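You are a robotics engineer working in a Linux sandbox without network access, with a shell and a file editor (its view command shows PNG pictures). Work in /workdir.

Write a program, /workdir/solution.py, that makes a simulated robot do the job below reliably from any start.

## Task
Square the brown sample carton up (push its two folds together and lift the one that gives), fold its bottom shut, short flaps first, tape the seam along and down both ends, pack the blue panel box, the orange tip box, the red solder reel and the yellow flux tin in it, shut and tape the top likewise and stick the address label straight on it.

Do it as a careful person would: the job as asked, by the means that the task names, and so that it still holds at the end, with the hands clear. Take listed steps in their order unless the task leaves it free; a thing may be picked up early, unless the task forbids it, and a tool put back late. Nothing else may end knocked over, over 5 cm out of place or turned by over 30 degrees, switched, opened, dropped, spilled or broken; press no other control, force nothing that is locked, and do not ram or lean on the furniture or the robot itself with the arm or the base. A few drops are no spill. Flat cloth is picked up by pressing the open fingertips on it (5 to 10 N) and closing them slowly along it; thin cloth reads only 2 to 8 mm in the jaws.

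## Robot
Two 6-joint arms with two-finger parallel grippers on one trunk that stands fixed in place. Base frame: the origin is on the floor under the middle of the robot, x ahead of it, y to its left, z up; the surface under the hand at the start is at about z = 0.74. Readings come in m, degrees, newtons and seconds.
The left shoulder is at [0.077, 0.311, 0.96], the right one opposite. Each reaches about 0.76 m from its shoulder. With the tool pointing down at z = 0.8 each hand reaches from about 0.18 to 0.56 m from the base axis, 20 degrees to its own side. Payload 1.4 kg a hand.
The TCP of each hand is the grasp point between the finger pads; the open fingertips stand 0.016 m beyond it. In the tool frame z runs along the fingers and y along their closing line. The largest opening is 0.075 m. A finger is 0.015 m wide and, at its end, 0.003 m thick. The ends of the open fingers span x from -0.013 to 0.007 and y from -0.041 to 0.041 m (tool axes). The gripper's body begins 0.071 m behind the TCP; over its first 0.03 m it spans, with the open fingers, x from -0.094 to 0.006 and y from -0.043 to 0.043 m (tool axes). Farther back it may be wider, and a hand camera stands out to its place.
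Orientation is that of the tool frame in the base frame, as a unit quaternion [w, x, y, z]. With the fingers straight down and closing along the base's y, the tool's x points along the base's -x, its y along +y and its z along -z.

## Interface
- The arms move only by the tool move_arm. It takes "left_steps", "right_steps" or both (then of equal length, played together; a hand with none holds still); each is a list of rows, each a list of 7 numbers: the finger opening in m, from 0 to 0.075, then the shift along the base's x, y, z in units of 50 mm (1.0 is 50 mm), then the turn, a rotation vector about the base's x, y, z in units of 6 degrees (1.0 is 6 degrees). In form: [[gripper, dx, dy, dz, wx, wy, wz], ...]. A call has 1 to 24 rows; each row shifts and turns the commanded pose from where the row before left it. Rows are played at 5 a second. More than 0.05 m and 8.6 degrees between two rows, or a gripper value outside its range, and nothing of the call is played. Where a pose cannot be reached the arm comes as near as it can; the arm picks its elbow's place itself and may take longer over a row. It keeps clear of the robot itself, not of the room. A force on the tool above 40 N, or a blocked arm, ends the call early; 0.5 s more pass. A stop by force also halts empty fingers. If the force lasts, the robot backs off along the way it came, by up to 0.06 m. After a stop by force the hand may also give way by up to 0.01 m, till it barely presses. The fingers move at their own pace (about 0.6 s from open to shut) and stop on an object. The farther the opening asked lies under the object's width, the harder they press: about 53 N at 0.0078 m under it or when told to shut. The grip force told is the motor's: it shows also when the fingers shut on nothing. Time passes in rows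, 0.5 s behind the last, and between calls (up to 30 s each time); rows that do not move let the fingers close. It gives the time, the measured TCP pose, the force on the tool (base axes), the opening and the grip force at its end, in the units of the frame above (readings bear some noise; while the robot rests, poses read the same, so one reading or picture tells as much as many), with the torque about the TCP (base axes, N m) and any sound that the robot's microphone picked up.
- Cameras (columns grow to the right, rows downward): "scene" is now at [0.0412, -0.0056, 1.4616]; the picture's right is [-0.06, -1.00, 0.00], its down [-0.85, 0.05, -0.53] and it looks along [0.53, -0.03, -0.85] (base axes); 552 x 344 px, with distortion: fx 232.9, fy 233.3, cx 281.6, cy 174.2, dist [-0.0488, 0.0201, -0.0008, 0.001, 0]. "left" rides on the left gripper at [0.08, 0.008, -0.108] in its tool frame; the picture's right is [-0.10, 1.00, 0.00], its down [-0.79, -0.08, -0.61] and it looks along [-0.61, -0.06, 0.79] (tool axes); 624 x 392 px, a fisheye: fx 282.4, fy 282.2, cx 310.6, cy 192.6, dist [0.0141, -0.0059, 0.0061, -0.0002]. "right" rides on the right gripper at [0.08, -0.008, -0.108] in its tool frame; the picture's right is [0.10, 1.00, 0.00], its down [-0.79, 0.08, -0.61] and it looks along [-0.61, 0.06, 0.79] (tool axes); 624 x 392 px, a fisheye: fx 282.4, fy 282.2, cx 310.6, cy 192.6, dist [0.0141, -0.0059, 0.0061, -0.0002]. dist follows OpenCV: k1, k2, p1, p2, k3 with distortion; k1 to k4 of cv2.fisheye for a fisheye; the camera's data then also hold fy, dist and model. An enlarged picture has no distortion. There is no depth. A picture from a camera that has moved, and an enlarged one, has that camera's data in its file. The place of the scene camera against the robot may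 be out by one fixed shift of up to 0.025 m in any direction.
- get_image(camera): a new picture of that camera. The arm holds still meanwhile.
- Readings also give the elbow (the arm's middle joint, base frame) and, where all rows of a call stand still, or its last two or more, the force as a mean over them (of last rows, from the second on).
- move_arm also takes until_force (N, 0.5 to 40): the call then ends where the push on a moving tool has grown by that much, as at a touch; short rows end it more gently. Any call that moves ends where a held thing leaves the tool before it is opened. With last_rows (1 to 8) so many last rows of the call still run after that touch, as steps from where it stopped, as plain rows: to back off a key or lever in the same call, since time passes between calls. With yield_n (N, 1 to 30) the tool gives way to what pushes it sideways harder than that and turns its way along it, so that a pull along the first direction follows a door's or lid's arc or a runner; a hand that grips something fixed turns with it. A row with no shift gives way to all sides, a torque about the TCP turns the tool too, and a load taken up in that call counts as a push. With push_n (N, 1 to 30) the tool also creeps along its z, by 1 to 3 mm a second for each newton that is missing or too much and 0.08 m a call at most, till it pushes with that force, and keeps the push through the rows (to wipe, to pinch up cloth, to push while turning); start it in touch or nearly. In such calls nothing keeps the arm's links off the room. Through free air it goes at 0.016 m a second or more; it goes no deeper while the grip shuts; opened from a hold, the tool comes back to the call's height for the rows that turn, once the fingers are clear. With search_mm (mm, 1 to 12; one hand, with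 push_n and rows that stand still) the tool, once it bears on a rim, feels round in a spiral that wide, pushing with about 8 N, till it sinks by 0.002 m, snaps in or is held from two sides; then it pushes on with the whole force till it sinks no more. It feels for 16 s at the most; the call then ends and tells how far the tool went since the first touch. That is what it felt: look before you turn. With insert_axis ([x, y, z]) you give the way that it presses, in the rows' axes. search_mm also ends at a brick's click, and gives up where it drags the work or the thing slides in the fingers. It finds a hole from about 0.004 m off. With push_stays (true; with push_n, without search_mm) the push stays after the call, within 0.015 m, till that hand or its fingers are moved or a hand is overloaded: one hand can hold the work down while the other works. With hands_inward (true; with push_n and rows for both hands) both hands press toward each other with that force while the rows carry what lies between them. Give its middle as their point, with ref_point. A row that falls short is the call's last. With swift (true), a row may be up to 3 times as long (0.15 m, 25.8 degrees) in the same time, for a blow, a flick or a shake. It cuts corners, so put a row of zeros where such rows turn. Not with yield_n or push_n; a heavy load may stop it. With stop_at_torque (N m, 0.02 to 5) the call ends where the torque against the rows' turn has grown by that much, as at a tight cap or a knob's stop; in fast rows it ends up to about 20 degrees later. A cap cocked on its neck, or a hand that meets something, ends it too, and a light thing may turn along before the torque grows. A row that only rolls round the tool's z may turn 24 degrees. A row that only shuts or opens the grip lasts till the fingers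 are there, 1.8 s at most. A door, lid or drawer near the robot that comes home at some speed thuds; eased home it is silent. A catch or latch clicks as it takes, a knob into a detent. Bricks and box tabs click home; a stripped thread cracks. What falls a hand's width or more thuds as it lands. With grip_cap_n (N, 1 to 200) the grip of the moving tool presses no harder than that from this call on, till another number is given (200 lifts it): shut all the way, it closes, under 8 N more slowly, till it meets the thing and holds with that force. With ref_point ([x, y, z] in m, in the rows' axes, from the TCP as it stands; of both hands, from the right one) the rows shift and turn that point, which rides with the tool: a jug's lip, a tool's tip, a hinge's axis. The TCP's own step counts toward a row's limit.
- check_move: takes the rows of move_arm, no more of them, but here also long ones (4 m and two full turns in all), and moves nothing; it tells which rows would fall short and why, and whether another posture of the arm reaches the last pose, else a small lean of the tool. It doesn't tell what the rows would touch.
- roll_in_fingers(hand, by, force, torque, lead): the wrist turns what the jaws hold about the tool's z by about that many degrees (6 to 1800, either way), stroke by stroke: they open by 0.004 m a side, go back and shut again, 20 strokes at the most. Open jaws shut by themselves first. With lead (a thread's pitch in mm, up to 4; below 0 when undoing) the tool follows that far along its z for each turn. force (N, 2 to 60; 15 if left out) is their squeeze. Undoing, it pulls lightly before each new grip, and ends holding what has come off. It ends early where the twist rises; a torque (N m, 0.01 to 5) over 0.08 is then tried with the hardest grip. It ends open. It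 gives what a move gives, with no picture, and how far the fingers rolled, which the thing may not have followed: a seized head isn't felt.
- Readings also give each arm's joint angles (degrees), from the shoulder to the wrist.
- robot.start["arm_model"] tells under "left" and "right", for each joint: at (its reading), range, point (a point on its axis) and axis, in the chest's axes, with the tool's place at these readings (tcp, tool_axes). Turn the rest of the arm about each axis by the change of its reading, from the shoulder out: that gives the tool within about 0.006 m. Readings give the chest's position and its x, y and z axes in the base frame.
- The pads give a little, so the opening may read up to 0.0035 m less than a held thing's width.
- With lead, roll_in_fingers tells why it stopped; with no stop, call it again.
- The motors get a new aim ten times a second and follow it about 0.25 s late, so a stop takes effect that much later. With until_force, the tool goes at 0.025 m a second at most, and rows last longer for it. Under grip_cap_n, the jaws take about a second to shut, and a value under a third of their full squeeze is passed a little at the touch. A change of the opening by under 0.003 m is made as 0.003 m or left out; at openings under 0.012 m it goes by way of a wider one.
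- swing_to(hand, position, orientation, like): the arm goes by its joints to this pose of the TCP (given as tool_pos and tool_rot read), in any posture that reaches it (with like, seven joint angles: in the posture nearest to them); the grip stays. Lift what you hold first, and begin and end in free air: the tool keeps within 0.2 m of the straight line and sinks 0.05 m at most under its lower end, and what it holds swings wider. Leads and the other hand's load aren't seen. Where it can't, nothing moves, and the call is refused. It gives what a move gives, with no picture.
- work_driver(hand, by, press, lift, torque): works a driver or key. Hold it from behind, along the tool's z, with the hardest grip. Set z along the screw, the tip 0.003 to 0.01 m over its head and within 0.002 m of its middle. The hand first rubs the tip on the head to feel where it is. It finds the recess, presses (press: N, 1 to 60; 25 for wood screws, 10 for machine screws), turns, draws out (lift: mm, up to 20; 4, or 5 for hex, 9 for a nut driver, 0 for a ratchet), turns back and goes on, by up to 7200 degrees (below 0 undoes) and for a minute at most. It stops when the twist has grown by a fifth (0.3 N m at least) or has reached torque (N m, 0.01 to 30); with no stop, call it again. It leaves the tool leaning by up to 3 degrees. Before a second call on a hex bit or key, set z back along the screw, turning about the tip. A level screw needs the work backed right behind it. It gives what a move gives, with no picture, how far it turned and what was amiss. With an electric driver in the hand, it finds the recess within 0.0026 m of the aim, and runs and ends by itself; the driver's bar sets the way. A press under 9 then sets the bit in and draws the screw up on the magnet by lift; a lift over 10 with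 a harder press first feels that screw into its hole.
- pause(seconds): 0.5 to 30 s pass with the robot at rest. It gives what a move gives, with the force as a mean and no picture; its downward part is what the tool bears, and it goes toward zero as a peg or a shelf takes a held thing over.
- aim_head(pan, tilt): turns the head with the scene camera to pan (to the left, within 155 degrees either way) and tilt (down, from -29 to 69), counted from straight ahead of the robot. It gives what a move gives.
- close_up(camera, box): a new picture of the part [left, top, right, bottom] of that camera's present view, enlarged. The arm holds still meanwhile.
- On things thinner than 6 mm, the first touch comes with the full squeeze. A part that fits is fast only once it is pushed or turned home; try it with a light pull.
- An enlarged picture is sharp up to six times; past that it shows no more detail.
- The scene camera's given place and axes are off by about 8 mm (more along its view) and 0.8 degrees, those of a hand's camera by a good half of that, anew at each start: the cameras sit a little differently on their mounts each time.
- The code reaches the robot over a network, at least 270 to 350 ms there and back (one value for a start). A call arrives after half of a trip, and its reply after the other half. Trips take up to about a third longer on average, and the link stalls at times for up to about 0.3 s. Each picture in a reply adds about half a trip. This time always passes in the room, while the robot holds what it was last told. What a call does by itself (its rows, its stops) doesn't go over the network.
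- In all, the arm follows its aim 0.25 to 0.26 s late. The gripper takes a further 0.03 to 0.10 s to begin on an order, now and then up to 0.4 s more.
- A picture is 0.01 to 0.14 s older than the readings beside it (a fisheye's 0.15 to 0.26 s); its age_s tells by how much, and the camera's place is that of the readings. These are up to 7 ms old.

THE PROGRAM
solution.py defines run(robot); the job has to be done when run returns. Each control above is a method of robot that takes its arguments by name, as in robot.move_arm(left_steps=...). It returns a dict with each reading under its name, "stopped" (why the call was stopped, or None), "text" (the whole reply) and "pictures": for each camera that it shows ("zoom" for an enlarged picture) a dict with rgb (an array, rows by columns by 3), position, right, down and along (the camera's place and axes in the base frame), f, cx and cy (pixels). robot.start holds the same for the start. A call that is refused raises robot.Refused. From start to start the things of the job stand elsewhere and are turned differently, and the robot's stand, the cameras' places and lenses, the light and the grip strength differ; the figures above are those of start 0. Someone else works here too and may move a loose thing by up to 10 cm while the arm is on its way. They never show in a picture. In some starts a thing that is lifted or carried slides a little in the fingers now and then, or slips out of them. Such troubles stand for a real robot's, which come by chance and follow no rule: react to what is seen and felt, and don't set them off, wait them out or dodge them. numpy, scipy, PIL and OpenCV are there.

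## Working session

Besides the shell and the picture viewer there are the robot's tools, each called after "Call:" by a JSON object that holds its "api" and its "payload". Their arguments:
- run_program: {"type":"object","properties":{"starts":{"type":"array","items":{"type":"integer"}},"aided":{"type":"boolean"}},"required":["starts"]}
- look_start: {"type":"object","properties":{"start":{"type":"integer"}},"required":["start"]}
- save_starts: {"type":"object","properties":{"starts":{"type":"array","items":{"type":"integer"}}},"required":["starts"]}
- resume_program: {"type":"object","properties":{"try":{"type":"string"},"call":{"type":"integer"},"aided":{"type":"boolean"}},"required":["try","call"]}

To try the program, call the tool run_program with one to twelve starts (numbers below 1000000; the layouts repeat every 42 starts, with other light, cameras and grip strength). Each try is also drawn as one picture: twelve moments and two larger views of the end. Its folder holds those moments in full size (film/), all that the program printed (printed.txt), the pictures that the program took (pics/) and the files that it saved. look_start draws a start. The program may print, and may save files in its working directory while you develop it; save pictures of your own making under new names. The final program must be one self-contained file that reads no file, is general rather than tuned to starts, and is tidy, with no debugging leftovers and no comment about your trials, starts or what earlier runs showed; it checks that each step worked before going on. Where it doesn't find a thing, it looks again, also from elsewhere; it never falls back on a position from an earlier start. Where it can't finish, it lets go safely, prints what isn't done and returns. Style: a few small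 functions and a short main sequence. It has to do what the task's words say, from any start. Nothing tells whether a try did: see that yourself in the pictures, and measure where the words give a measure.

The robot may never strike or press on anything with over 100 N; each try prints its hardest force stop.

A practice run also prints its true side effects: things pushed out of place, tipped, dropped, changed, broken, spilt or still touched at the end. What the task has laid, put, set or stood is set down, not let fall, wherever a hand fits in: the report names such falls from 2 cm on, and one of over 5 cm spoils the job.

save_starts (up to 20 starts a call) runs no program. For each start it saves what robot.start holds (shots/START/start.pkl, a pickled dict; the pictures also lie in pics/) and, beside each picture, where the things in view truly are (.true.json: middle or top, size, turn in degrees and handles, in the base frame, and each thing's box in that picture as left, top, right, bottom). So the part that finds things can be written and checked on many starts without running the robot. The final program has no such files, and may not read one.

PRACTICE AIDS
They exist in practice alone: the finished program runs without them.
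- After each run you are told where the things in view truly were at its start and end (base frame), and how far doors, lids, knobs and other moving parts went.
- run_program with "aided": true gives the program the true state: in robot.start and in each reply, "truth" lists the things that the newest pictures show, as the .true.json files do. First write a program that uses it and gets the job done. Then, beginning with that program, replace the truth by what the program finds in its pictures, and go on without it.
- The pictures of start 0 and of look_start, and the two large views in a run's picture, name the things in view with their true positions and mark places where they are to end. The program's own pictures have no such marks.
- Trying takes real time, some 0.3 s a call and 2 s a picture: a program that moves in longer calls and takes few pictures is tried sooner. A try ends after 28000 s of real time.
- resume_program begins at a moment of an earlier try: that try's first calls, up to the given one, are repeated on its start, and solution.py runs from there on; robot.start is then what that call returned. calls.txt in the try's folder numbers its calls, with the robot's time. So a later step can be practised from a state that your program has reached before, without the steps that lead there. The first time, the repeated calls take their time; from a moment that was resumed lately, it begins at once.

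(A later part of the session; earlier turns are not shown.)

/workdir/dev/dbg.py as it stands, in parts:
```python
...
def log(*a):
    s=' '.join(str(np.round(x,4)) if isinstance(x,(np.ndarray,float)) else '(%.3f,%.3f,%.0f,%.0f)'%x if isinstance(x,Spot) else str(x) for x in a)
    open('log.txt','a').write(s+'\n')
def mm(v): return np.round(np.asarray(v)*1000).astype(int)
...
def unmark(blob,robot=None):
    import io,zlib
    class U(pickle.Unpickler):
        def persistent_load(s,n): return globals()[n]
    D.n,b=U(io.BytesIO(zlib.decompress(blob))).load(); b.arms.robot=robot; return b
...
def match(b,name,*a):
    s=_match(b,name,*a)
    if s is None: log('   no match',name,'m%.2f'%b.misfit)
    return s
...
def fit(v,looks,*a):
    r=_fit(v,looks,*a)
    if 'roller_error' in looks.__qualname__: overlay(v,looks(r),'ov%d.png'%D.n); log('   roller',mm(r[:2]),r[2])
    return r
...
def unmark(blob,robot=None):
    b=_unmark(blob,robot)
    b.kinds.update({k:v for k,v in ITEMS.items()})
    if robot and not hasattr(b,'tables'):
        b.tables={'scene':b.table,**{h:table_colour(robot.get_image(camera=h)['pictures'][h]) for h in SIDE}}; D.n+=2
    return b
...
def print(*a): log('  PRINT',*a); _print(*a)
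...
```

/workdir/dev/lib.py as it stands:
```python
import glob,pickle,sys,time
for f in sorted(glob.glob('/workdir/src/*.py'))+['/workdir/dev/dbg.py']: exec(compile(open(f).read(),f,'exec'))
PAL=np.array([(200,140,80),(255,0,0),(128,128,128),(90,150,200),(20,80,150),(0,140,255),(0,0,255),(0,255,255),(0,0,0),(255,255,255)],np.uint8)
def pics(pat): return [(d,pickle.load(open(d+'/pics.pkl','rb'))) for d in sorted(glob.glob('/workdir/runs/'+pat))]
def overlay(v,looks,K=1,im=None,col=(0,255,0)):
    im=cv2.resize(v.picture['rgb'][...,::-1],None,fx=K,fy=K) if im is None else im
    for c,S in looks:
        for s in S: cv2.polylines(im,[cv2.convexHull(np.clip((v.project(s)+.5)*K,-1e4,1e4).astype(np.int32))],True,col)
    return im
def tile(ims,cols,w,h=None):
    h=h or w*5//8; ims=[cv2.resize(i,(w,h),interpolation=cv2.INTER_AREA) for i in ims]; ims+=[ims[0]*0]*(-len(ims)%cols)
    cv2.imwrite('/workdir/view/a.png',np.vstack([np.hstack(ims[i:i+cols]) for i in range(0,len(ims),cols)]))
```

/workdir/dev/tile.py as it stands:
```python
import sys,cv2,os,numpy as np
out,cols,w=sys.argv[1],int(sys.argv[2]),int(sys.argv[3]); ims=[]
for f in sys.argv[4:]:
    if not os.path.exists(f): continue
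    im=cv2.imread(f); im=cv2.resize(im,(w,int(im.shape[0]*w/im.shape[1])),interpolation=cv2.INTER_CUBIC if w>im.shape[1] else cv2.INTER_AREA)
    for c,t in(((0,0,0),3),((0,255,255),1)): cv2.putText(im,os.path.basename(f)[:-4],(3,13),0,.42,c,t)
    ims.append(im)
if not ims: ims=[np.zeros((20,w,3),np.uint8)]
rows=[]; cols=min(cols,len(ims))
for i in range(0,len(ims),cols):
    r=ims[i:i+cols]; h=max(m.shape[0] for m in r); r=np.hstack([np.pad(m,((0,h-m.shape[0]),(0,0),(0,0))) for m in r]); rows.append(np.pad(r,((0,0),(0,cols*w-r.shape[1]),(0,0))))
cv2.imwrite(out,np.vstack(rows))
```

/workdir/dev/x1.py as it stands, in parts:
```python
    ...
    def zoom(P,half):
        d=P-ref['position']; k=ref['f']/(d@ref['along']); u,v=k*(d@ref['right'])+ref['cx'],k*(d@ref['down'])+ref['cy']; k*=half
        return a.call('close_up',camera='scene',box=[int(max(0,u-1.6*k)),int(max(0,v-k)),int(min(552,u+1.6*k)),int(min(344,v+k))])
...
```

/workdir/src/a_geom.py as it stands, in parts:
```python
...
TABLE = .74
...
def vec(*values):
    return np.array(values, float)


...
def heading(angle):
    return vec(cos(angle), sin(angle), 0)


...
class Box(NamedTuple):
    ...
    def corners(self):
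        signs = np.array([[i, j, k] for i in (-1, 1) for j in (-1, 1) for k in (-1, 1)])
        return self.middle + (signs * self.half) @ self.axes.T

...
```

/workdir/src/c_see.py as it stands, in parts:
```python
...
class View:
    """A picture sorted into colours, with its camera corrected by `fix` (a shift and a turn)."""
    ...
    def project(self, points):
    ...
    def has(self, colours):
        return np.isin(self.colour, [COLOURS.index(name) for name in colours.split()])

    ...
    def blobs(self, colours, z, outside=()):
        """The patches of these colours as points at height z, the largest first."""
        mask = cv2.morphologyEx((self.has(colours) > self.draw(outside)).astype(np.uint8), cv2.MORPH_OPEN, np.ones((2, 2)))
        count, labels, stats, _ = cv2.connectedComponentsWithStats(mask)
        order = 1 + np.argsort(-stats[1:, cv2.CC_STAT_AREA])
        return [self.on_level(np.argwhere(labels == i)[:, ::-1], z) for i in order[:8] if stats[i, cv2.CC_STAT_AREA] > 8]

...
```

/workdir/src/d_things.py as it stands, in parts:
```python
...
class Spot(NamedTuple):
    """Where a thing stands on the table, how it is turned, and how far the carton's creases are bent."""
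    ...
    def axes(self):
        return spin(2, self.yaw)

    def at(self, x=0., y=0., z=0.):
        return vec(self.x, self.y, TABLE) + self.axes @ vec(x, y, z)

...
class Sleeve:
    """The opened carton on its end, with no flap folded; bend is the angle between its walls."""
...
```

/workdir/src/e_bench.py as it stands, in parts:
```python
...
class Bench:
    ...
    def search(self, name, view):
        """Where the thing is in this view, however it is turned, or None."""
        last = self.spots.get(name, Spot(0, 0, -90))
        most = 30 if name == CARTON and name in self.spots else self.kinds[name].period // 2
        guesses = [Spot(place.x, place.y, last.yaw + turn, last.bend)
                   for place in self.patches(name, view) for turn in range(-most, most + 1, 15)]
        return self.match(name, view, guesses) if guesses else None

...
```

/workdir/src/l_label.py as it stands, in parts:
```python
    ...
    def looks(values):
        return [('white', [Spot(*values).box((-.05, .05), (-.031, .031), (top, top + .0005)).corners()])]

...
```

```bash
cd /workdir; dev/lg 110_start2 stand 48; ls runs/110_start2/*.png; dev/lg 110_start12 square 30;  ls runs/110_start12/*.png
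```

```text
runs/110_start2
== stand call 140 t=294
#143 t=303 find carton (0.389,-0.020,-89,91) m0.08 err 1,-3,0 tilt 90 lw=89
#169 t=354 find carton (0.391,-0.019,-89,6) m0.06 err 4,-1,0 tilt 90 lbf=98 lw=88 rbf=86
== short call 170 t=354
#173 t=366 find carton (0.391,-0.019,-89,5) m0.07 err 4,-2,0 tilt 90 lbf=98 lw=88 rbf=86
#181 t=386 find carton (0.390,-0.014,-37,6) m0.15 err 2,2,0 tilt 90 lbf=97 lw=87 rbf=86
#184 t=397 find carton (0.391,-0.015,-37,6) m0.16 err 3,1,0 tilt 90 lbf=97 lw=87 rbf=86
#193 t=415 find carton (0.404,-0.020,-0,2) m0.17 err 1,-4,0 tilt 90 lbf=97 lw=87 rbf=86
#196 t=421 find carton (0.404,-0.020,-1,2) m0.17 err 0,-4,0 tilt 90 lbf=97 lw=87 rbf=86
#222 t=472 find carton (0.406,-0.021,-3,50) m0.08 err 3,-3,0 tilt 90 bbf=53 fbf=39 lbf=97 lw=88 rbf=88
== long call 223 t=472
#226 t=478 find carton (0.406,-0.021,-3,52) m0.08 err 3,-3,0 tilt 90 bbf=53 fbf=39 lbf=97 lw=88 rbf=88
#236 t=496 find carton (0.391,-0.019,-40,58) m0.08 err 2,-3,1 tilt 90 bbf=52 fbf=39 lbf=97 lw=87 rbf=88
#239 t=506 find gun (0.520,-0.476,55,0) m0.12 err 0,4,-2
 handle seen 5
#251 t=526 find carton (0.391,-0.018,-40,58) m0.11 err 4,-4,1 tilt 90 bbf=52 fbf=39 lbf=97 rbf=88
#253 t=531 find carton (0.391,-0.017,-40,58) m0.12 err 4,-3,1 tilt 90 bbf=52 fbf=39 lbf=97 lw=87 rbf=88
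#265 t=548 find carton (0.382,-0.037,-36,48) m0.13 err 3,-5,0 tilt 92 bbf=48 fbf=41 lbf=97 lw=87 rbf=88
 roller [22 15] -6.0
 PRINT Taping: the tape does not stick
 ! 307 move_arm ['stopped in row 10 (left hand): the held thing left the tool']
 ! 315 move_arm ['stopped in row 1 (right hand): the force on the tool passed its limit at 40 N']
#317 t=628 find gun (0.528,-0.471,52,0) m0.12 err 1,6,-2
 no match carton m5.08
#325 t=642 find carton (0.307,0.319,-26,4) m0.06 err -24,-24,-43 tilt 116 bbf=35 fbf=41 lbf=96 lw=89 rbf=85
 low comfort pinched -0.65
 ! 326 move_arm ['the left forearm leant on something, up to 27 N', 'stopped in row 9 (left hand): the arm was blocked']
 ! 327 move_arm ['the left forearm leant on something, up to 19 N', 'stopped in row 3 (left hand): the arm was blocked (forearm on something outside)']
 ! 328 move_arm ['the left forearm leant on something, up to 36 N', 'stopped in row 3 (left hand): the arm was blocked']
 -40)
 carry(bench, plan)
 near, *path, off, above = bench.approach(CARTON, lambda spot: plan(spot)[0])
 self.go(stages[0])
 arms.travel(hand, stage[hand], obstacles)
<run_path>.Trouble: the left arm was stopped on its way
real 694 sim 650 calls 328
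runs/110_start2/film.png
runs/110_start2/ov269.png
runs/110_start2/shot125.png
runs/110_start2/shot140.png
runs/110_start2/shot170.png
runs/110_start2/shot223.png
runs/110_start2/shot53.png
runs/110_start12
== square call 102 t=215
#106 t=227 find carton (0.419,-0.107,-88,98) m0.02 err 1,-7,0 tilt 0 lw=93
#116 t=252 find carton (0.382,-0.012,-90,94) m0.05 err 2,8,0 tilt 90 lw=88
== stand call 117 t=252
#120 t=263 find carton (0.383,-0.019,-90,88) m0.03 err 3,1,0 tilt 90 lw=88
#126 t=271 find carton (0.381,-0.020,-90,88) m0.04 err 1,4,0 tilt 90 lw=85
#129 t=277 find carton (0.382,-0.016,-90,91) m0.05 err 2,8,0 tilt 90 lw=85
#165 t=321 find carton (0.450,-0.096,-110,108) m0.16 err 29,17,-35 tilt 103 fbf=-34 lbf=23 lw=73 rbf=8
#169 t=336 find carton (0.310,-0.263,-69,83) m0.08 err 12,-7,8 tilt 90 bbf=2 fbf=-18 lbf=23 lw=81 rbf=4
#172 t=344 find carton (0.295,-0.251,-72,80) m0.13 err -4,5,6 tilt 90 fbf=-18 lbf=23 lw=81 rbf=4
#175 t=347 find carton (0.297,-0.254,-73,80) m0.13 err -2,2,4 tilt 90 fbf=-18 lbf=23 lw=81 rbf=4
#182 t=365 find carton (0.396,-0.025,-43,64) m0.19 err 0,0,7 tilt 90 fbf=-18 lbf=23 lw=65 rbf=4
#185 t=373 find carton (0.398,-0.023,-49,64) m0.18 err 2,2,2 tilt 90 fbf=-18 lbf=23 lw=65 rbf=4
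#188 t=376 find carton (0.399,-0.023,-50,64) m0.18 err 3,2,1 tilt 90 fbf=-18 lbf=23 lw=65 rbf=4
#196 t=393 find carton (0.473,0.010,-137,104) m0.24 err 28,26,74 tilt 90 fbf=-18 lbf=23 lw=73 rbf=4
 low comfort pinched -0.24
#199 t=399 find carton (0.469,0.006,-143,108) m0.20 err 24,22,67 tilt 90 fbf=-18 lbf=23 lw=73 rbf=4
#202 t=409 find carton (0.472,0.003,-145,108) m0.22 err 27,20,65 tilt 90 fbf=-18 lbf=23 lw=73 rbf=4
 no match carton m0.31
 no match carton m0.35
 no match carton m0.30
#216 t=427 find carton (0.334,-0.088,-131,125) m0.05 err 24,-20,58 tilt 90 lbf=23 lw=72 rbf=4
 no match carton m0.36
 no match carton m0.35
#222 t=439 find carton (0.327,-0.104,-160,32) m0.05 err 17,-36,29 tilt 90 fbf=-16 lbf=23 lw=72 rbf=4
#225 t=448 find carton (0.314,-0.075,-182,77) m0.22 err 9,-2,7 tilt 90 fbf=-16 lbf=23 lw=75 rbf=4
#228 t=453 find carton (0.314,-0.074,-182,75) m0.22 err 9,-1,7 tilt 90 fbf=-16 lbf=23 lw=75 rbf=4
#238 t=473 find carton (0.381,-0.033,-142,72) m0.07 err 8,-2,2 tilt 90 fbf=-15 lbf=22 lw=67 rbf=4
#241 t=478 find carton (0.382,-0.033,-143,72) m0.07 err 8,-2,2 tilt 90 fbf=-15 lbf=22 lw=67 rbf=4
#250 t=494 find carton (0.378,-0.040,-137,72) m0.07 err 9,-1,1 tilt 90 fbf=-15 lbf=22 lw=66 rbf=4
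runs/110_start12/film.png
runs/110_start12/shot102.png
runs/110_start12/shot117.png
runs/110_start12/shot52.png
```

```bash
cd /workdir; ls runs/110_start2/pics | awk -F_ '$1>=255 && $1<=300' | grep png | tr '\n' ' '; ls runs/110_start12/pics | awk -F_ '$1>=125 && $1<=160' | grep png| tr '\n' ' '; python3 dev/tile.py view/t.png 3 500 runs/110_start2/shot170.png runs/110_start2/shot223.png runs/110_start2/ov269.png runs/110_start12/shot102.png runs/110_start12/shot117.png; cat src/c_see.py
```

```text
259_zoom.png 260_zoom.png 263_zoom.png 274_zoom.png 277_zoom.png 279_right.png 290_zoom.png 292_zoom.png 125_zoom.png 130_zoom.png 141_zoom.png 142_zoom.png 146_zoom.png 151_zoom.png 153_zoom.png 156_zoom.png 

# ---------------------------------------------------------------- seeing

# log(red / green) and log(blue / green), counted from the table's
HUES = {'table': (0, 0), 'blue': (-.12, .25), 'sheen': (.14, .1), 'grey': (.23, -.25), 'card': (.45, -.59),
        'tape': (.62, -.83), 'orange': (.78, -.96), 'red': (1.1, -.36), 'pink': (.6, -.22), 'yellow': (.36, -1.3)}
COLOURS = [*HUES, 'dark', 'white']
FINGERS = np.array([(x, s * y, z) for s in (1, -1) for x, y, z in
                    ((.007, .003, .016), (-.008, .003, .016), (.007, .023, -.05), (-.07, .023, -.05))])


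def logs(picture):
    return np.log(cv2.GaussianBlur(picture['rgb'].astype(np.float32), (0, 0), .8) + 8)


def table_colour(picture):
    """The commonest bluish colour."""
    light = logs(picture)
    blueness = light[..., 2] - light[..., 0]
    return np.median(light[blueness > .75 * np.percentile(blueness, 93)], 0)


class View:
    """A picture sorted into colours, with its camera corrected by `fix` (a shift and a turn)."""

    def __init__(self, picture, table, fix=np.zeros(6)):
        self.picture = picture
        self.correct(fix)
        self.matrix = np.array([[picture['f'], 0, picture['cx']], [0, picture.get('fy', picture['f']), picture['cy']],
                                [0, 0, 1]])
        self.dist = vec(*picture.get('dist', np.zeros(5)))
        self.fisheye = picture.get('model') == 'fisheye'
        light = logs(picture) - table
        self.hue = light[..., (0, 2)] - light[..., 1:2]
        self.colour = np.argmin([((self.hue - centre) ** 2).sum(-1) for centre in HUES.values()], 0)
        grey = self.colour == COLOURS.index('grey')
        self.colour[grey & (light[..., 1] < -.05)] = COLOURS.index('dark')
        self.colour[grey & (light[..., 1] > .3)] = COLOURS.index('white')

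    def correct(self, fix):
        self.origin = self.picture['position'] + fix[:3]
        self.axes = cv2.Rodrigues(fix[3:])[0] @ np.column_stack([self.picture[k] for k in ('right', 'down', 'along')])

    def project(self, points):
        local = (points - self.origin) @ self.axes
        flat = local[..., :2] / np.maximum(local[..., 2:], .01)
        radius, k = np.linalg.norm(flat, axis=-1, keepdims=True) + 1e-9, self.dist
        if self.fisheye:
            flat = flat / radius * np.arctan(radius) * np.polyval([*k[::-1], 1], np.arctan(radius) ** 2)
        else:
            flat = flat * (1 + k[0] * radius ** 2 + k[1] * radius ** 4)
        return flat * np.diag(self.matrix)[:2] + self.matrix[:2, 2]

    def on_level(self, pixels, z):
        """Where the pixels' rays meet the height z."""
        undistort = cv2.fisheye.undistortPoints if self.fisheye else cv2.undistortPoints
        flat = undistort(np.reshape(pixels, (-1, 1, 2)).astype(float), self.matrix, self.dist)[:, 0]
        rays = np.c_[flat, np.ones(len(flat))] @ self.axes.T
        return self.origin + rays * (z - self.origin[2]) / rays[:, 2:]

    def has(self, colours):
        return np.isin(self.colour, [COLOURS.index(name) for name in colours.split()])

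    def draw(self, solids):
        """The mask of convex solids, each given by its corners."""
        mask = np.zeros(self.colour.shape, np.uint8)
        for corners in solids:
            pixels = np.clip(self.project(corners) * 16, -1e6, 1e6).astype(np.int32)
            cv2.fillConvexPoly(mask, cv2.convexHull(pixels), 1, shift=4)
        return mask

    def share(self, solids, colours, outside=()):
        """How much of the solids' outline has these colours."""
        mask = self.draw(solids) > self.draw(outside)
        return self.has(colours)[mask].mean() if mask.any() else 0.

    def misfit(self, looks, outside):
        """The bare table inside the outline and the thing's colours just around it, against its colours inside."""
        inside = self.draw([solid for _, solids in looks for solid in solids])
        around = cv2.dilate(inside, np.ones((int(inside.sum() ** .5 / 3) | 1,) * 2)) > inside | self.draw(outside)
        own = self.has(' '.join(colours for colours, _ in looks).replace('dark', '') or 'dark')
        return (self.has('table')[inside > 0].sum() + own[around].sum()) / (own[inside > 0].sum() + 1)

    def hue_at(self, points):
        return cv2.mean(self.hue, self.draw([Box(point, np.full(3, .003)).corners() for point in points]))[:2] * vec(1, 1)

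    def blobs(self, colours, z, outside=()):
        """The patches of these colours as points at height z, the largest first."""
        mask = cv2.morphologyEx((self.has(colours) > self.draw(outside)).astype(np.uint8), cv2.MORPH_OPEN, np.ones((2, 2)))
        count, labels, stats, _ = cv2.connectedComponentsWithStats(mask)
        order = 1 + np.argsort(-stats[1:, cv2.CC_STAT_AREA])
        return [self.on_level(np.argwhere(labels == i)[:, ::-1], z) for i in order[:8] if stats[i, cv2.CC_STAT_AREA] > 8]

    def fit(self, looks, guesses, moves, outside=()):
        """The values for which looks(values), a list of (colours, solids), covers its colours best."""
        other = np.where(self.has('table'), -1, -.2)
        worth = {colours: np.where(self.has(colours) > self.draw(outside), 1, other).astype(np.float32)
                 for colours, _ in looks(guesses[0])}

        def score(values):
            total, covered = 0., np.zeros(self.colour.shape, np.uint8)
            for colours, solids in looks(values):
                mask = cv2.subtract(self.draw(solids), covered)
                total += cv2.mean(worth[colours], mask)[0] * cv2.countNonZero(mask)
                covered |= mask
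            return total

        def climb(values, sizes):
            best, start, most = score(values), values, 36 * np.abs(moves).max(0)
            for size in sizes:
                before = None
                while before != best:
                    before = best
                    for move in np.vstack([moves, -moves]) * size:
                        while (abs(values + move - start) <= most).all() and (tried := score(values + move)) > best:
                            best, values = tried, values + move
            return values, best

        guesses = sorted((vec(*guess) for guess in guesses), key=score)[-4:]
        return climb(max((climb(guess, (4, 2)) for guess in guesses), key=lambda found: found[1])[0], (1, .5, .25))[0]

    def fingertip(self, tcp, axes, reach):
        """The pixel of the shut fingers' tip, within `reach` of where it should be, and how well the wedge fits."""
        tip = tcp + axes @ TIP
        pixel = self.project(tip)
        scale = self.matrix[0, 0] / ((tip - self.origin) @ self.axes[:, 2])
        half, room = int(.022 * scale), int(reach * scale)
        edge = 2 * (half + room)
        column, row = np.clip(np.round(pixel), 0, np.array(self.colour.shape[::-1])).astype(int) + edge
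        wedge = np.pad(self.draw([tcp + FINGERS @ axes.T]), edge)[row - half:row + half + 1, column - half:column + half + 1]
        ring = cv2.dilate(wedge, np.ones((half // 2 * 2 + 1,) * 2)) - wedge
        template = (wedge / max(wedge.sum(), 1) - ring / max(ring.sum(), 1)).astype(np.float32)
        dark = np.pad(self.has('dark').astype(np.float32), edge, constant_values=.5)
        half += room
        match = cv2.matchTemplate(dark[row - half:row + half + 1, column - half:column + half + 1], template, cv2.TM_CCORR)
        _, quality, _, place = cv2.minMaxLoc(match)
        return pixel + place - room, quality


def camera_fix(sightings):
    """The scene camera's shift and turn that put the fingertips, each a (view, tcp, axes), where they are seen."""
    fix = np.zeros(6)
    for reach in (.055, .015):
        found = [(view, tcp + axes @ TIP, *view.fingertip(tcp, axes, reach)) for view, tcp, axes in sightings]
        found = [entry for entry in found if entry[3] > .6]

        def misses(fix):
            for view, *_ in sightings:
                view.correct(fix)
            return np.array([(view.project(tip) - pixel) / view.matrix[0, 0] * norm(tip - view.origin)
                             for view, tip, pixel, _ in found]).ravel()

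        prior = vec(.02, .02, .02, .012, .012, .012)
        fix = least_squares(lambda fix: np.r_[misses(fix) / .003, fix / prior], fix, loss='soft_l1', x_scale=prior).x
        agreeing = (np.linalg.norm(misses(fix).reshape(-1, 2), axis=1) < .01).sum()
    return fix, agreeing
```

View /workdir/view/t.png

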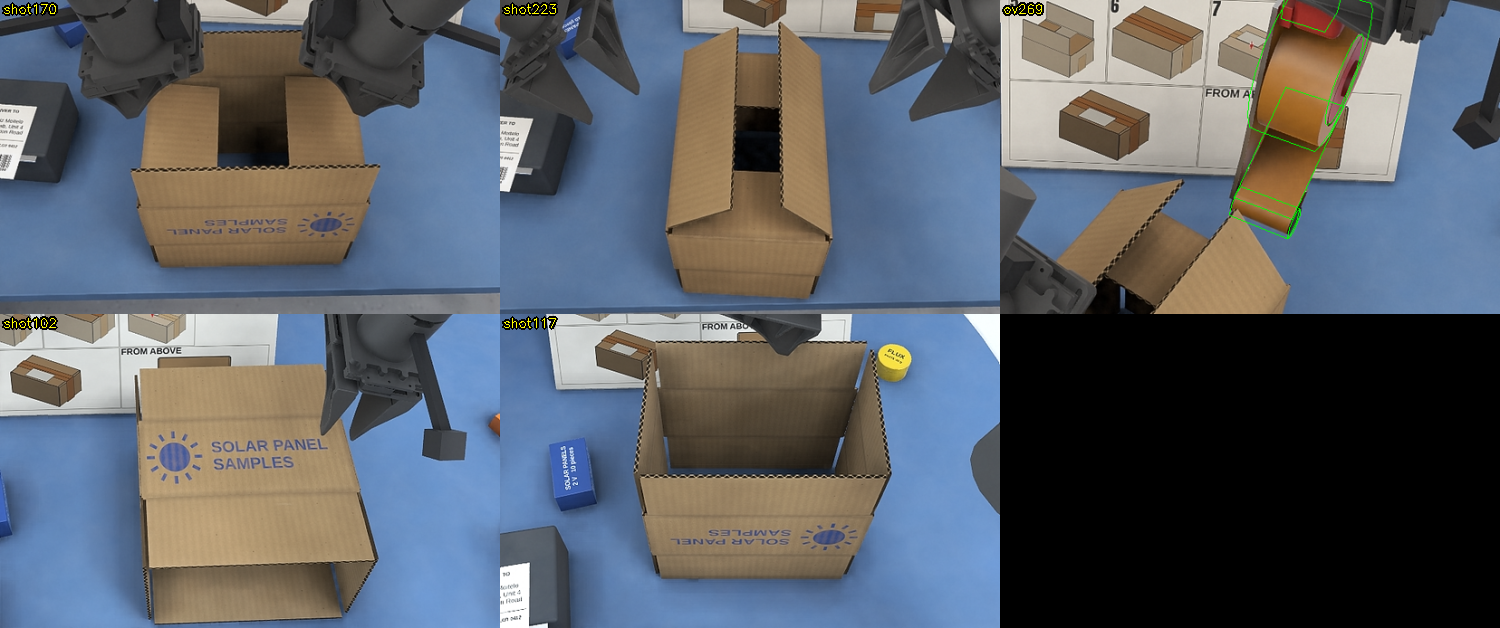

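```bash
cd /workdir; cat dev/offline.py | head -50; cat dev/mk; cat runs/110_start12/pics/125_zoom.json | head -c 700; echo; grep -c close_up runs/110_start12/calls.txt; ls runs/110_start12/pics/*zoom.png | wc -l; for d in runs/*; do [ -f $d/state.pkl ] && grep -q '== survey' $d/log.txt && grep -q '== stand' $d/log.txt && echo -n "$(basename $d) "; done; cat src/f_square.py
```

```text
exec(open('/workdir/dev/lib.py').read())
import json,os
os.makedirs('/tmp/fake',exist_ok=True); os.chdir('/tmp/fake')
def truth(s):
    o={}
    for c in ('left','right','scene'):
        d=json.load(open(f'/workdir/shots/{s}/pics/000_{c}.true.json'))
        for t in d['things']: o[t['name'].replace('brown sample carton','C')]=t
    return o
exec(open('/workdir/dev/fake.py').read().split("if __name__")[0].replace("S={}; exec(open('/workdir/solution.py').read(),S);","S=globals();"))
SCORES=[]
class Dry(Bench):
    def __init__(s,n):
        T=truth(n); s.arms=Arms(Fake(n)); s.kinds={GUN:Gun(),CARTON:Flat(),FEEDER:Feeder(),**ITEMS}; s.n=n
        if 'C' not in T: t=T['C inside']; T['C']=dict(centre=Spot(*t['top'][:2],t['yaw']).at(0,.042),yaw=t['yaw'])
        if 'red tape gun' not in T: T['red tape gun']=dict(centre=(.369,-.356),yaw=10)
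        s.spots={k:true_spot(k,T) for k in s.kinds}; g=s.spots[GUN]; s.near=max(.18,g.x-.195); far=g.x+.5; s.back=far-.21; s.left=g.y+.865; s.right=g.y-.32
        s.furniture=[Box(vec(s.near+.35,0,TABLE-.1),vec(.36,1,.1)),Box(vec(far,(s.left+s.right)/2,.9),vec(.21,.24,.16)),Box(vec(.5,s.left+.22,1),vec(1,.2,1))]
        s.park()
    def find(s,name): return s.spots[name]
_tog=together
def together(*a,**k):
    r=_tog(*a,**k); SCORES.append(r[1]); return r
_eit=either
def either(*a,**k):
    r=_eit(*a,**k); SCORES.append(r[1]); return r
def F(s): return '(%.2f,%.2f,%.0f)'%s[:3]
#!/bin/bash
cd /workdir; cat src/*.py "$@" > solution.py; python3 -m py_compile solution.py && python3 dev/names.py solution.py && date +%T
{"position": [0.0463, 0.0, 1.4665], "right": [0.0, -1.0, 0.0], "down": [-0.8196, 0.0, -0.573], "along": [0.573, 0.0, -0.8196], "f": 719.6, "cx": 155.6, "cy": 136.8, "age_s": 0.017}
55
55
047_start8 059_start0 060_start1 060_start12 060_start14 060_start8 065_start1 065_start13 071_start1 074_start1 077_start1 077_start6 077_start8 102_start0 102_start12 102_start3 102_start6 102_start7 102_start8 102_start9 110_start0 110_start12 110_start2 110_start3 110_start6 110_start7 110_start8 110_start9 

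# ---------------------------------------------------------------- squaring the carton up

SLIDE = (37, 100), (0, .1)


def flat_room(bench, spot):
    """How far the flat carton would lie from the nearest thing."""
    grid = np.array(list(product(np.linspace(-.186, .186, 13), np.linspace(-.123, .123, 9), [.01])))
    return bench.room(spot.at() + grid @ spot.axes.T, CARTON)


def at_fold(hand, spot, angle, lean, tilt):
    """The left fingertips at the foot of the opening carton, or the right ones astride its upper right edge.

    The carton slides to the right as it opens, to leave room for its walls to lean over.
    """
    spot = spot.shifted(np.interp(angle, *SLIDE) - np.interp(spot.bend, *SLIDE))
    inward, away = SIDE[hand] * spot.axes[:, 0], spot.axes[:, 1]
    camera = unit(inward * np.sign(tilt) * np.interp(angle, (16, 50), (.14, 0)) - away)     # the lowest corner leads
    if hand == 'left':
        axes = leaning(camera, tilt, inward, np.interp(angle, (16, 50, 75, 112), (max(lean, 23), 23, 27, 52)))
        return touching(spot.at(-.111, -.01, np.interp(angle, (16, 37, 75), (0, .005, .008))), axes, -Z)
    axes = leaning(camera, tilt, inward, np.interp(angle, (9, 37), (lean, 14)))
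    width = np.interp(angle, (37, 87), (.06, .028))
    return Aim(spot.at(.112 + .153 * cos(angle), -.01, .002 + .153 * sin(angle)), axes, width,
               TIP + vec(.007 * np.sign(tilt), -width / 2, 0))


def at_folds(bench, spot):
    """The easiest way for both hands to open the carton; it begins just beside the folds."""
    def way(hand, *style):
        beside = at_fold(hand, spot, spot.bend, *style).moved(-SIDE[hand] * .013 * spot.axes[:, 0])
        angles = (75, 100, 112) if hand == 'left' else (75, 110, 135)
        return [aim.moved(.004 * Z) for aim in (beside, *(at_fold(hand, spot, angle, *style) for angle in angles))]
    return together(way, bench.obstacles(CARTON), (34, 24, 14), (12, -12, 24, 36))


def place_to_open(bench):
    """The spot near the flat carton's own that leaves most room for it and the hands."""
    spot = bench.spots[CARTON]
    spots = [Spot(x, y, yaw) for x in np.arange(max(.3, bench.near + .1), .53, .02)
             for y in np.arange(-.12, .13, .015) for yaw in range(-115, -59, 10)]

    def score(goal):
        halfway = flat_room(bench, spot.toward(goal, .5))
        on_table = min(goal.at(.2)[0], goal.at(-.2)[0]) - bench.near - .06
        return min(flat_room(bench, goal) / .02, 1) + min(halfway / .04, 0) + min(on_table / .02, 0) - (
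            goal.apart(spot) + 1.5 * abs(goal.x - .41) + ((goal.yaw + 83) / 45) ** 2)

    spots = sorted([spot] * int(abs(spot.yaw + 85) < 30) + spots, key=score)[-120:]
    return max(spots, key=lambda goal: score(goal) + 2 * min(at_folds(bench, goal.shifted(-.075))[1], .6) + .1 * (goal is spot))


def drag_flat(bench, goal):
    """Two fingertips press on the flat carton and slide it toward the goal."""
    def plan(spot):
        end = spot.toward(goal, min(1, 60 / (abs(goal.yaw - spot.yaw) + 1)))
        across = heading(-90 - (end.yaw - spot.yaw) / 2 - spot.yaw)[:2] * vec(.11, .08)
        ahead = heading(-spot.yaw)[:2] * np.clip(.36 - spot.x, 0, .09)

        def way(hand, tilt, turn):
            axes = leaning(heading(180 - SIDE[hand] * turn), tilt)
            place = np.clip(ahead - SIDE[hand] * across, (-.16, -.1), (.16, .1))
            aims = [touching(spot.toward(end, part).at(*place, .008), axes, -Z) for part in (0, .33, .67, 1)]
            pull = unit(aims[-1].point - aims[0].point + 1e-6)
            return [aims[0].moved(.05 * Z), aims[0].pressing(-5 * Z), *(aim.pressing(2 * pull - 5 * Z) for aim in aims[1:]),
                    aims[-1].moved(.05 * Z)]
        return together(way, bench.obstacles(CARTON), (10, 25), (20, 50, 80))[0]

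    spot = bench.spots[CARTON]
    bench.arms.stroke(*bench.approach(CARTON, plan))
    bench.spots[CARTON] = spot.toward(goal, min(1, 60 / (abs(goal.yaw - spot.yaw) + 1)))
    bench.find(CARTON)


def lay_out(bench):
    """Brings the flat carton, its print to the right, to where it can be opened."""
    if isinstance(bench.kinds[CARTON], Tube):
        bench.kinds[CARTON], bench.spots[CARTON] = Flat(), bench.spots[CARTON].shifted(.075)._replace(bend=0)
    spot = bench.find(CARTON)
    plain = [bench.detail.share([spot.shifted(turn=turn).box((.04, .17), (-.025, .025), (.007, .008)).corners()], 'card')
             for turn in (0, 180)]
    if plain[0] > plain[1]:
        bench.spots[CARTON] = spot._replace(yaw=wrap(spot.yaw + 270) - 90)
    for _ in range(6):
        goal = place_to_open(bench)
        if goal.apart(bench.spots[CARTON]) < .012:
            break
        drag_flat(bench, goal)
    bench.kinds[CARTON], bench.spots[CARTON] = Tube(), bench.spots[CARTON].shifted(-.075)


def feel_folds(bench, higher):
    """Puts the fingertips on the folds, and returns a function that gives their aims as the carton opens.

    A flat carton gives only if it is pushed right at its creases, so their height is taken from the table by touch.
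    """
    def plan(spot):
        stages, _, chosen = at_folds(bench, spot._replace(bend=spot.bend * (spot.bend > 18)))
        styles.update(chosen)
        return [{hand: aim.moved(height * Z) for hand, aim in stages[0].items()} for height in (.06, .01, -.013)]

    def stage(angle, part=1.):
        """The right hand presses along the wall that it lifts, and the left one bears that."""
        press = part * np.interp(angle, (10, 25, 50, 75, 100), (18, 13, 9, 5.5, 4))
        lift = part * np.interp(angle, (0, 55), (0, 4.5))
        push, drag = spot.axes @ vec(cos(angle), 0, sin(angle)) * -press, spot.axes @ vec(-sin(angle), 0, cos(angle)) * lift
        left, right = (at_fold(hand, spot, angle, *styles[hand]).moved(rises[hand] * Z) for hand in SIDE)
        return {'left': left.pressing(NONE, -push - drag),
                'right': right.pressing(push, drag)}

    arms, styles = bench.arms, {}
    near, down = bench.approach(CARTON, plan)
    arms.follow(near, within=.003)
    arms.glide(down, step=.004)
    spot = bench.spots[CARTON]
    spot = bench.spots[CARTON] = spot.shifted(-.013)._replace(bend=spot.bend if spot.bend > 18 else 2)
    along = spot.axes[:, 0]
    rises = {hand: arms.point(hand, down[hand].at)[2] - TABLE + rise for hand, rise in zip(SIDE, higher)}
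    if spot.bend > 2:
        rises['right'] = -.006
    tips = stage(spot.bend, 0)
    arms.follow({'left': tips['left']}, within=.0015, tries=1 + 3 * (higher[0] > 0))
    arms.follow({'right': tips['right'].moved(.026 * along)}, within=.0015, tries=4)
    arms.glide({'right': tips['right'].moved(-.008 * along)}, step=.004)
    return stage


def open_out(bench, higher):
    """Pushes the folds together, lifts the right one, and holds it past square till the creases have set."""
    def slack(angle, part=1.):
        """Goes on to this angle, and tells how much farther apart the fingertips are than they should be."""
        tips = stage(angle, part)
        if angle < 40:
            arms.glide(tips, step=.005)
        else:
            arms.follow(tips, within=.008, tries=2, step=.006)
        read = [arms.point(hand, aim.at) for hand, aim in tips.items()]
        return norm(read[0] - read[1]) - norm(tips['left'].point - tips['right'].point)

    def gives():
        if slack(spot.bend, .35) < -.032 or (held := slack(spot.bend, .65)) < -.04:
            return False
        return all(-.03 < slack(angle) - held < .011 + .025 * (angle > 40) for angle in
                   (5, 9, 16, 25, 37, 50, 63, 75, 87, 100, 112) if angle > spot.bend)

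    arms, stage = bench.arms, feel_folds(bench, higher)
    spot = bench.spots[CARTON]
    if gives():
        spot = bench.spots[CARTON] = spot.shifted(SLIDE[1][1] - np.interp(spot.bend, *SLIDE))._replace(bend=112)
        arms.glide({'left': arms.aim['left'].pressing(NONE).moved(spot.axes @ vec(-.06, 0, .045))})
        bench.park('left')
        for angle in (120, 127, 131):
            arms.follow({'right': stage(angle)['right']}, within=.008, limit=5, tries=2, step=.008)
        arms.wait(30)
        for angle in (124, 112, 100, 90, 84):
            arms.follow({'right': stage(angle, 0)['right']}, tries=1, step=.008)
    arms.glide({hand: arms.aim[hand].pressing(NONE) for hand in SIDE}, step=.008)
    for hand in 'right', 'left':
        arms.glide({hand: arms.aim[hand].moved(spot.axes @ vec(-SIDE[hand] * .015, 0, .05))})
    bench.find(CARTON)


def square_up(bench):
    for higher in (0, 0), (.0045, -.0015), (0, -.002), (0, .002), (.0025, 0), (.0065, -.003), (0, .003), (0, 0):
        if bench.spots[CARTON].bend < 18:
            lay_out(bench)
        open_out(bench, higher)
        if bench.spots[CARTON].bend > 72:
            return
    raise Trouble('the carton does not open')
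```

```bash
cd /workdir; cat dev/lib.py; cat > dev/sleeve_set.py <<'E'
exec(open('/workdir/dev/lib.py').read())
import re,glob,json
from PIL import Image
def load(f):
    p=json.load(open(f[:-4]+'.json')); p={k:np.array(v) if isinstance(v,list) else v for k,v in p.items()}; p['rgb']=np.array(Image.open(f).convert('RGB')); return p
def zooms(R):
    calls=[l.split() for l in open(R+'/calls.txt') if l[0].isdigit()]
    return dict(zip([int(c[0]) for c in calls if c[-1]=='close_up'],sorted(glob.glob(R+'/pics/*zoom.png'),key=lambda f:int(f.split('/')[-1].split('_')[0]))))
def bench_of(R,m): return unmark(pickle.load(open(R+'/state.pkl','rb'))[m][1])
def sleeves(pat):
  for R in sorted(sum((glob.glob('/workdir/runs/'+p) for p in pat),[])):
    L=open(R+'/log.txt').read()
    if '== survey' not in L or '== square' not in L: continue
    Zs=zooms(R); b=bench_of(R,'square')
    for l in L.split('== square')[1].split('== short')[0].split('\n'):
        m=re.match(r'#(\d+) t=\d+ find carton \((.*?)\) m\S+ err (\S+) tilt 90 (.*)',l)
        if not m or re.search(r'bf=-?(\d\d|[4-9])',m[4]) or ' lw=' not in ' '+m[4]: continue
        s=Spot(*map(float,m[2].split(','))); e=list(map(float,m[3].split(','))); lw=float(re.search(r'lw=(\d+)',m[4])[1])+.5
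        yield R,b,Zs[int(m[1])],s,Spot(s.x-e[0]/1000,s.y-e[1]/1000,s.yaw-e[2],lw)
E
cat > /tmp/t.py <<'E'
exec(open('/workdir/dev/sleeve_set.py').read())
for R,b,f,s,t in sleeves(['102*','110*']): print(R[-10:],f[-12:],'%.0f %.1f'%(s.bend,t.bend),mm(s.at()-t.at())[:2])
E
python3 /tmp/t.py | head -60 | cut -c1-60 | paste - -
```

```text
import glob,pickle,sys,time
for f in sorted(glob.glob('/workdir/src/*.py'))+['/workdir/dev/dbg.py']: exec(compile(open(f).read(),f,'exec'))
PAL=np.array([(200,140,80),(255,0,0),(128,128,128),(90,150,200),(20,80,150),(0,140,255),(0,0,255),(0,255,255),(0,0,0),(255,255,255)],np.uint8)
def pics(pat): return [(d,pickle.load(open(d+'/pics.pkl','rb'))) for d in sorted(glob.glob('/workdir/runs/'+pat))]
def overlay(v,looks,K=1,im=None,col=(0,255,0)):
    im=cv2.resize(v.picture['rgb'][...,::-1],None,fx=K,fy=K) if im is None else im
    for c,S in looks:
        for s in S: cv2.polylines(im,[cv2.convexHull(np.clip((v.project(s)+.5)*K,-1e4,1e4).astype(np.int32))],True,col)
    return im
def tile(ims,cols,w,h=None):
    h=h or w*5//8; ims=[cv2.resize(i,(w,h),interpolation=cv2.INTER_AREA) for i in ims]; ims+=[ims[0]*0]*(-len(ims)%cols)
    cv2.imwrite('/workdir/view/a.png',np.vstack([np.hstack(ims[i:i+cols]) for i in range(0,len(ims),cols)]))
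102_start0 168_zoom.png 4 88.5 [2 1]	102_start0 174_zoom.png 4 88.5 [1 1]
102_start0 179_zoom.png 4 87.5 [1 2]	102_start0 183_zoom.png 4 87.5 [1 2]
02_start12 136_zoom.png 2 88.5 [5 5]	02_start12 142_zoom.png 2 88.5 [5 5]
02_start12 148_zoom.png 2 88.5 [5 7]	02_start12 152_zoom.png 2 88.5 [5 7]
102_start3 136_zoom.png 1 88.5 [0 1]	102_start3 141_zoom.png 1 88.5 [0 1]
102_start3 148_zoom.png 1 87.5 [0 1]	102_start3 151_zoom.png 1 87.5 [0 1]
102_start6 136_zoom.png 2 87.5 [1 2]	102_start6 142_zoom.png 2 87.5 [1 2]
102_start6 147_zoom.png 2 87.5 [1 3]	102_start6 151_zoom.png 2 87.5 [1 3]
102_start7 254_zoom.png 4 88.5 [3 3]	102_start7 258_zoom.png 4 88.5 [2 2]
102_start7 266_zoom.png 3 88.5 [2 1]	102_start7 269_zoom.png 3 88.5 [2 1]
102_start8 145_zoom.png 2 81.5 [1 7]	102_start8 151_zoom.png 2 81.5 [1 7]
102_start8 158_zoom.png 2 80.5 [0 8]	102_start8 161_zoom.png 2 80.5 [0 8]
102_start8 195_zoom.png 8 35.5 [210  15]	102_start8 212_zoom.png -49 40.5 [-7  7]
102_start8 219_zoom.png -60 40.5 [62  3]	102_start8 228_zoom.png -60 40.5 [60  3]
102_start9 168_zoom.png 1 88.5 [2 2]	102_start9 173_zoom.png 1 88.5 [2 2]
102_start9 180_zoom.png 2 83.5 [1 6]	102_start9 184_zoom.png 2 83.5 [1 6]
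102_start9 228_zoom.png 95 34.5 [273  -5]	110_start0 166_zoom.png 86 86.5 [0 0]
110_start0 170_zoom.png 86 86.5 [0 4]	110_start0 193_zoom.png 90 90.5 [0 4]
110_start0 196_zoom.png 92 90.5 [0 1]	10_start12 141_zoom.png 94 88.5 [2 8]
10_start12 146_zoom.png 88 88.5 [3 1]	10_start12 153_zoom.png 88 85.5 [1 4]
10_start12 156_zoom.png 91 85.5 [2 8]	110_start2 168_zoom.png 92 89.5 [ 1 -2]
110_start2 172_zoom.png 91 89.5 [ 1 -3]	110_start3 142_zoom.png 88 88.5 [0 0]
110_start3 147_zoom.png 88 88.5 [0 0]	110_start6 140_zoom.png 87 87.5 [1 0]
110_start6 144_zoom.png 86 87.5 [1 2]	110_start6 167_zoom.png 89 90.5 [-1  3]
110_start6 170_zoom.png 90 90.5 [ 1 -1]	110_start7 172_zoom.png 88 88.5 [0 0]
110_start7 176_zoom.png 86 88.5 [0 0]	110_start8 149_zoom.png 78 79.5 [ 1 -1]
110_start8 154_zoom.png 78 79.5 [ 1 -1]	110_start8 172_zoom.png 91 90.5 [0 2]
110_start8 175_zoom.png 89 90.5 [ 0 -2]	110_start9 169_zoom.png 88 88.5 [1 0]
110_start9 173_zoom.png 88 88.5 [1 0]	
```

```bash
cd /workdir; cat > /tmp/t.py <<'E'
exec(open('/workdir/dev/sleeve_set.py').read())
rows=[]
for R,b,f,s,t in sleeves(['102*','110*']):
    if t.bend<70: continue
    v=View(load(f),b.tables['scene'],b.fix); k=Sleeve()
    w=View(load(sorted(glob.glob(R+'/pics/*scene.png'))[3]),b.tables['scene'],b.fix)
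    dr=w.blobs('card tape orange',TABLE,[Box(vec(b.back-.5,0,TABLE),vec(.5,1,0)).corners()])
    dr=[p.mean(0)+1.2*(p-p.mean(0)) for p in dr]
    g=Spot(s.x,s.y,s.yaw,90); gs=[g._replace(bend=x) for x in (90,60,125)]
    m0=[(.002,0,0,0),(0,.002,0,0),(0,0,.67,0),(0,0,0,2),(*.005*heading(g.yaw)[:2],0,2)]
    m1=m0+[(*-.003*heading(g.yaw)[:2],0,2)]
    o=[]
    for m,out in ((m0,[]),(m1,[]),(m0,dr),(m1,dr)):
        r=v.fit(lambda x:k.looks(Spot(*x)),gs,np.array(m),out); o.append(r[3]-t.bend)
    rows.append(o)
    if max(map(abs,o))>2: print(R[-10:],f[-12:],t.bend,np.round(o,1))
rows=np.array(rows); print(len(rows),rows.mean(0),rows.std(0),abs(rows).max(0))
E
time python3 /tmp/t.py
```

```text
02_start12 148_zoom.png 88.5 [3.5 4.5 1.  1.5]
02_start12 152_zoom.png 88.5 [4.5 4.5 2.5 4. ]
102_start7 254_zoom.png 88.5 [-2.5 -3.  -2.5 -3. ]
102_start7 266_zoom.png 88.5 [-3. -3. -3. -3.]
10_start12 141_zoom.png 88.5 [5.5 4.  1.5 1.5]
10_start12 156_zoom.png 85.5 [4.5 3.5 2.5 2.5]
110_start8 175_zoom.png 90.5 [-1.5 -2.5 -1.5 -2. ]
52 [-0.2115 -0.3269 -0.4038 -0.3942] [1.668  1.5808 1.1052 1.2023] [5.5 4.5 3.  4. ]
real	0m23.135s
user	0m22.352s
sys	0m0.430s
```

```bash
cd /workdir; cat > /tmp/t.py <<'E'
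exec(open('/workdir/dev/sleeve_set.py').read())
from scipy.stats import theilslopes
rows=[]
def edge_turn(v,usable,middle,along,out,half):
    steps=np.linspace(-half,half,41); offs=np.arange(-.014,.014,.0005)
    px=v.project(middle+steps[:,None,None]*along+offs[None,:,None]*out).astype(np.float32)
    own=cv2.remap(v.has('card tape orange').astype(np.float32),px[...,0],px[...,1],cv2.INTER_LINEAR)
    ok=(cv2.remap(usable,px[...,0],px[...,1],cv2.INTER_LINEAR)>.5).all(1)
    reach=offs[np.cumsum(own-.3,1).argmax(1)]
    ok&=abs(reach)<.012
    if ok.sum()<10: return np.nan,0
    return np.degrees(theilslopes(reach[ok],steps[ok])[0])*np.cross(along,out)[2],ok.sum()
for R,b,f,s,t in sleeves(['102*','110*']):
    if t.bend<70: continue
    v=View(load(f),b.tables['scene'],b.fix); k=Sleeve()
    w=View(load(sorted(glob.glob(R+'/pics/*scene.png'))[3]),b.tables['scene'],b.fix)
    dr=w.blobs('card tape orange',TABLE,[Box(vec(b.back-.5,0,TABLE),vec(.5,1,0)).corners()])
    dr=[p.mean(0)+1.2*(p-p.mean(0)) for p in dr]
    g=Spot(s.x,s.y,s.yaw,90); gs=[g._replace(bend=x) for x in (90,60,125)]
    m0=[(.002,0,0,0),(0,.002,0,0),(0,0,.67,0),(0,0,0,2),(*.005*heading(g.yaw)[:2],0,2)]
    r=Spot(*v.fit(lambda x:k.looks(Spot(*x)),gs,np.array(m0),dr))
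    usable=np.ones(v.colour.shape,np.float32)
    a=[edge_turn(v,usable,r.at(sg*.114,0,.246),heading(r.yaw+r.bend),sg*heading(r.yaw+r.bend-90),.07) for sg in(1,-1)]
    near=heading(r.yaw+r.bend); near=-near*np.sign(near[0])
    c=edge_turn(v,usable,r.at()+.0785*near,heading(r.yaw),np.sign(near@r.axes[:,1])*r.axes[:,1],.1)
    o=[r.bend-t.bend,r.bend+a[0][0]-t.bend,r.bend+a[1][0]-t.bend,c[0],r.bend+np.nanmean([a[0][0],a[1][0]])-t.bend]; o.append(o[-1]-c[0])
    rows.append(o)
    if abs(o[0])>1.6 or abs(o[-1])>1.2: print(R[-10:],f[-12:],'%.0f'%r.yaw,t.bend,np.round(o,1),a[0][1],a[1][1],c[1])
rows=np.array(rows); print(len(rows),np.nanmean(rows,0),np.nanstd(rows,0),np.nanmax(abs(rows),0))
E
time python3 /tmp/t.py
```

```text
102_start0 183_zoom.png -88 87.5 [-2.  -0.4 -0.7 -0.6 -0.5  0.1] 37 39 41
02_start12 152_zoom.png -91 88.5 [ 2.5 -0.6  0.  -0.4 -0.3  0.1] 41 31 41
102_start7 254_zoom.png -79 88.5 [-2.5 -2.5 -2.9 -2.5 -2.7 -0.1] 37 41 41
102_start7 266_zoom.png -88 88.5 [-3.  -1.4 -1.7 -1.7 -1.5  0.1] 37 40 41
110_start0 170_zoom.png -85 86.5 [-0.5  0.   1.4 -0.6  0.7  1.3] 40 10 41
10_start12 146_zoom.png -90 88.5 [-0.5 -2.4 -0.5 -0.  -1.4 -1.4] 21 32 41
10_start12 153_zoom.png -90 85.5 [ 2.   0.8  0.9 -0.   0.9  0.9] 35 41 41
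10_start12 156_zoom.png -90 85.5 [ 2.5  0.1  0.3 -0.   0.2  0.2] 40 30 41
110_start7 176_zoom.png -91 88.5 [-2.  -0.6 -1.1 -0.6 -0.9 -0.3] 36 41 41
52 [-0.4038 -0.4714 -0.6157 -0.5404 -0.542  -0.0016] [1.1052 0.6746 0.7801 0.5431 0.643  0.407 ] [3.     2.5    2.8898 2.5465 2.6949 1.4354]
real	0m8.191s
user	0m7.868s
sys	0m0.357s
```

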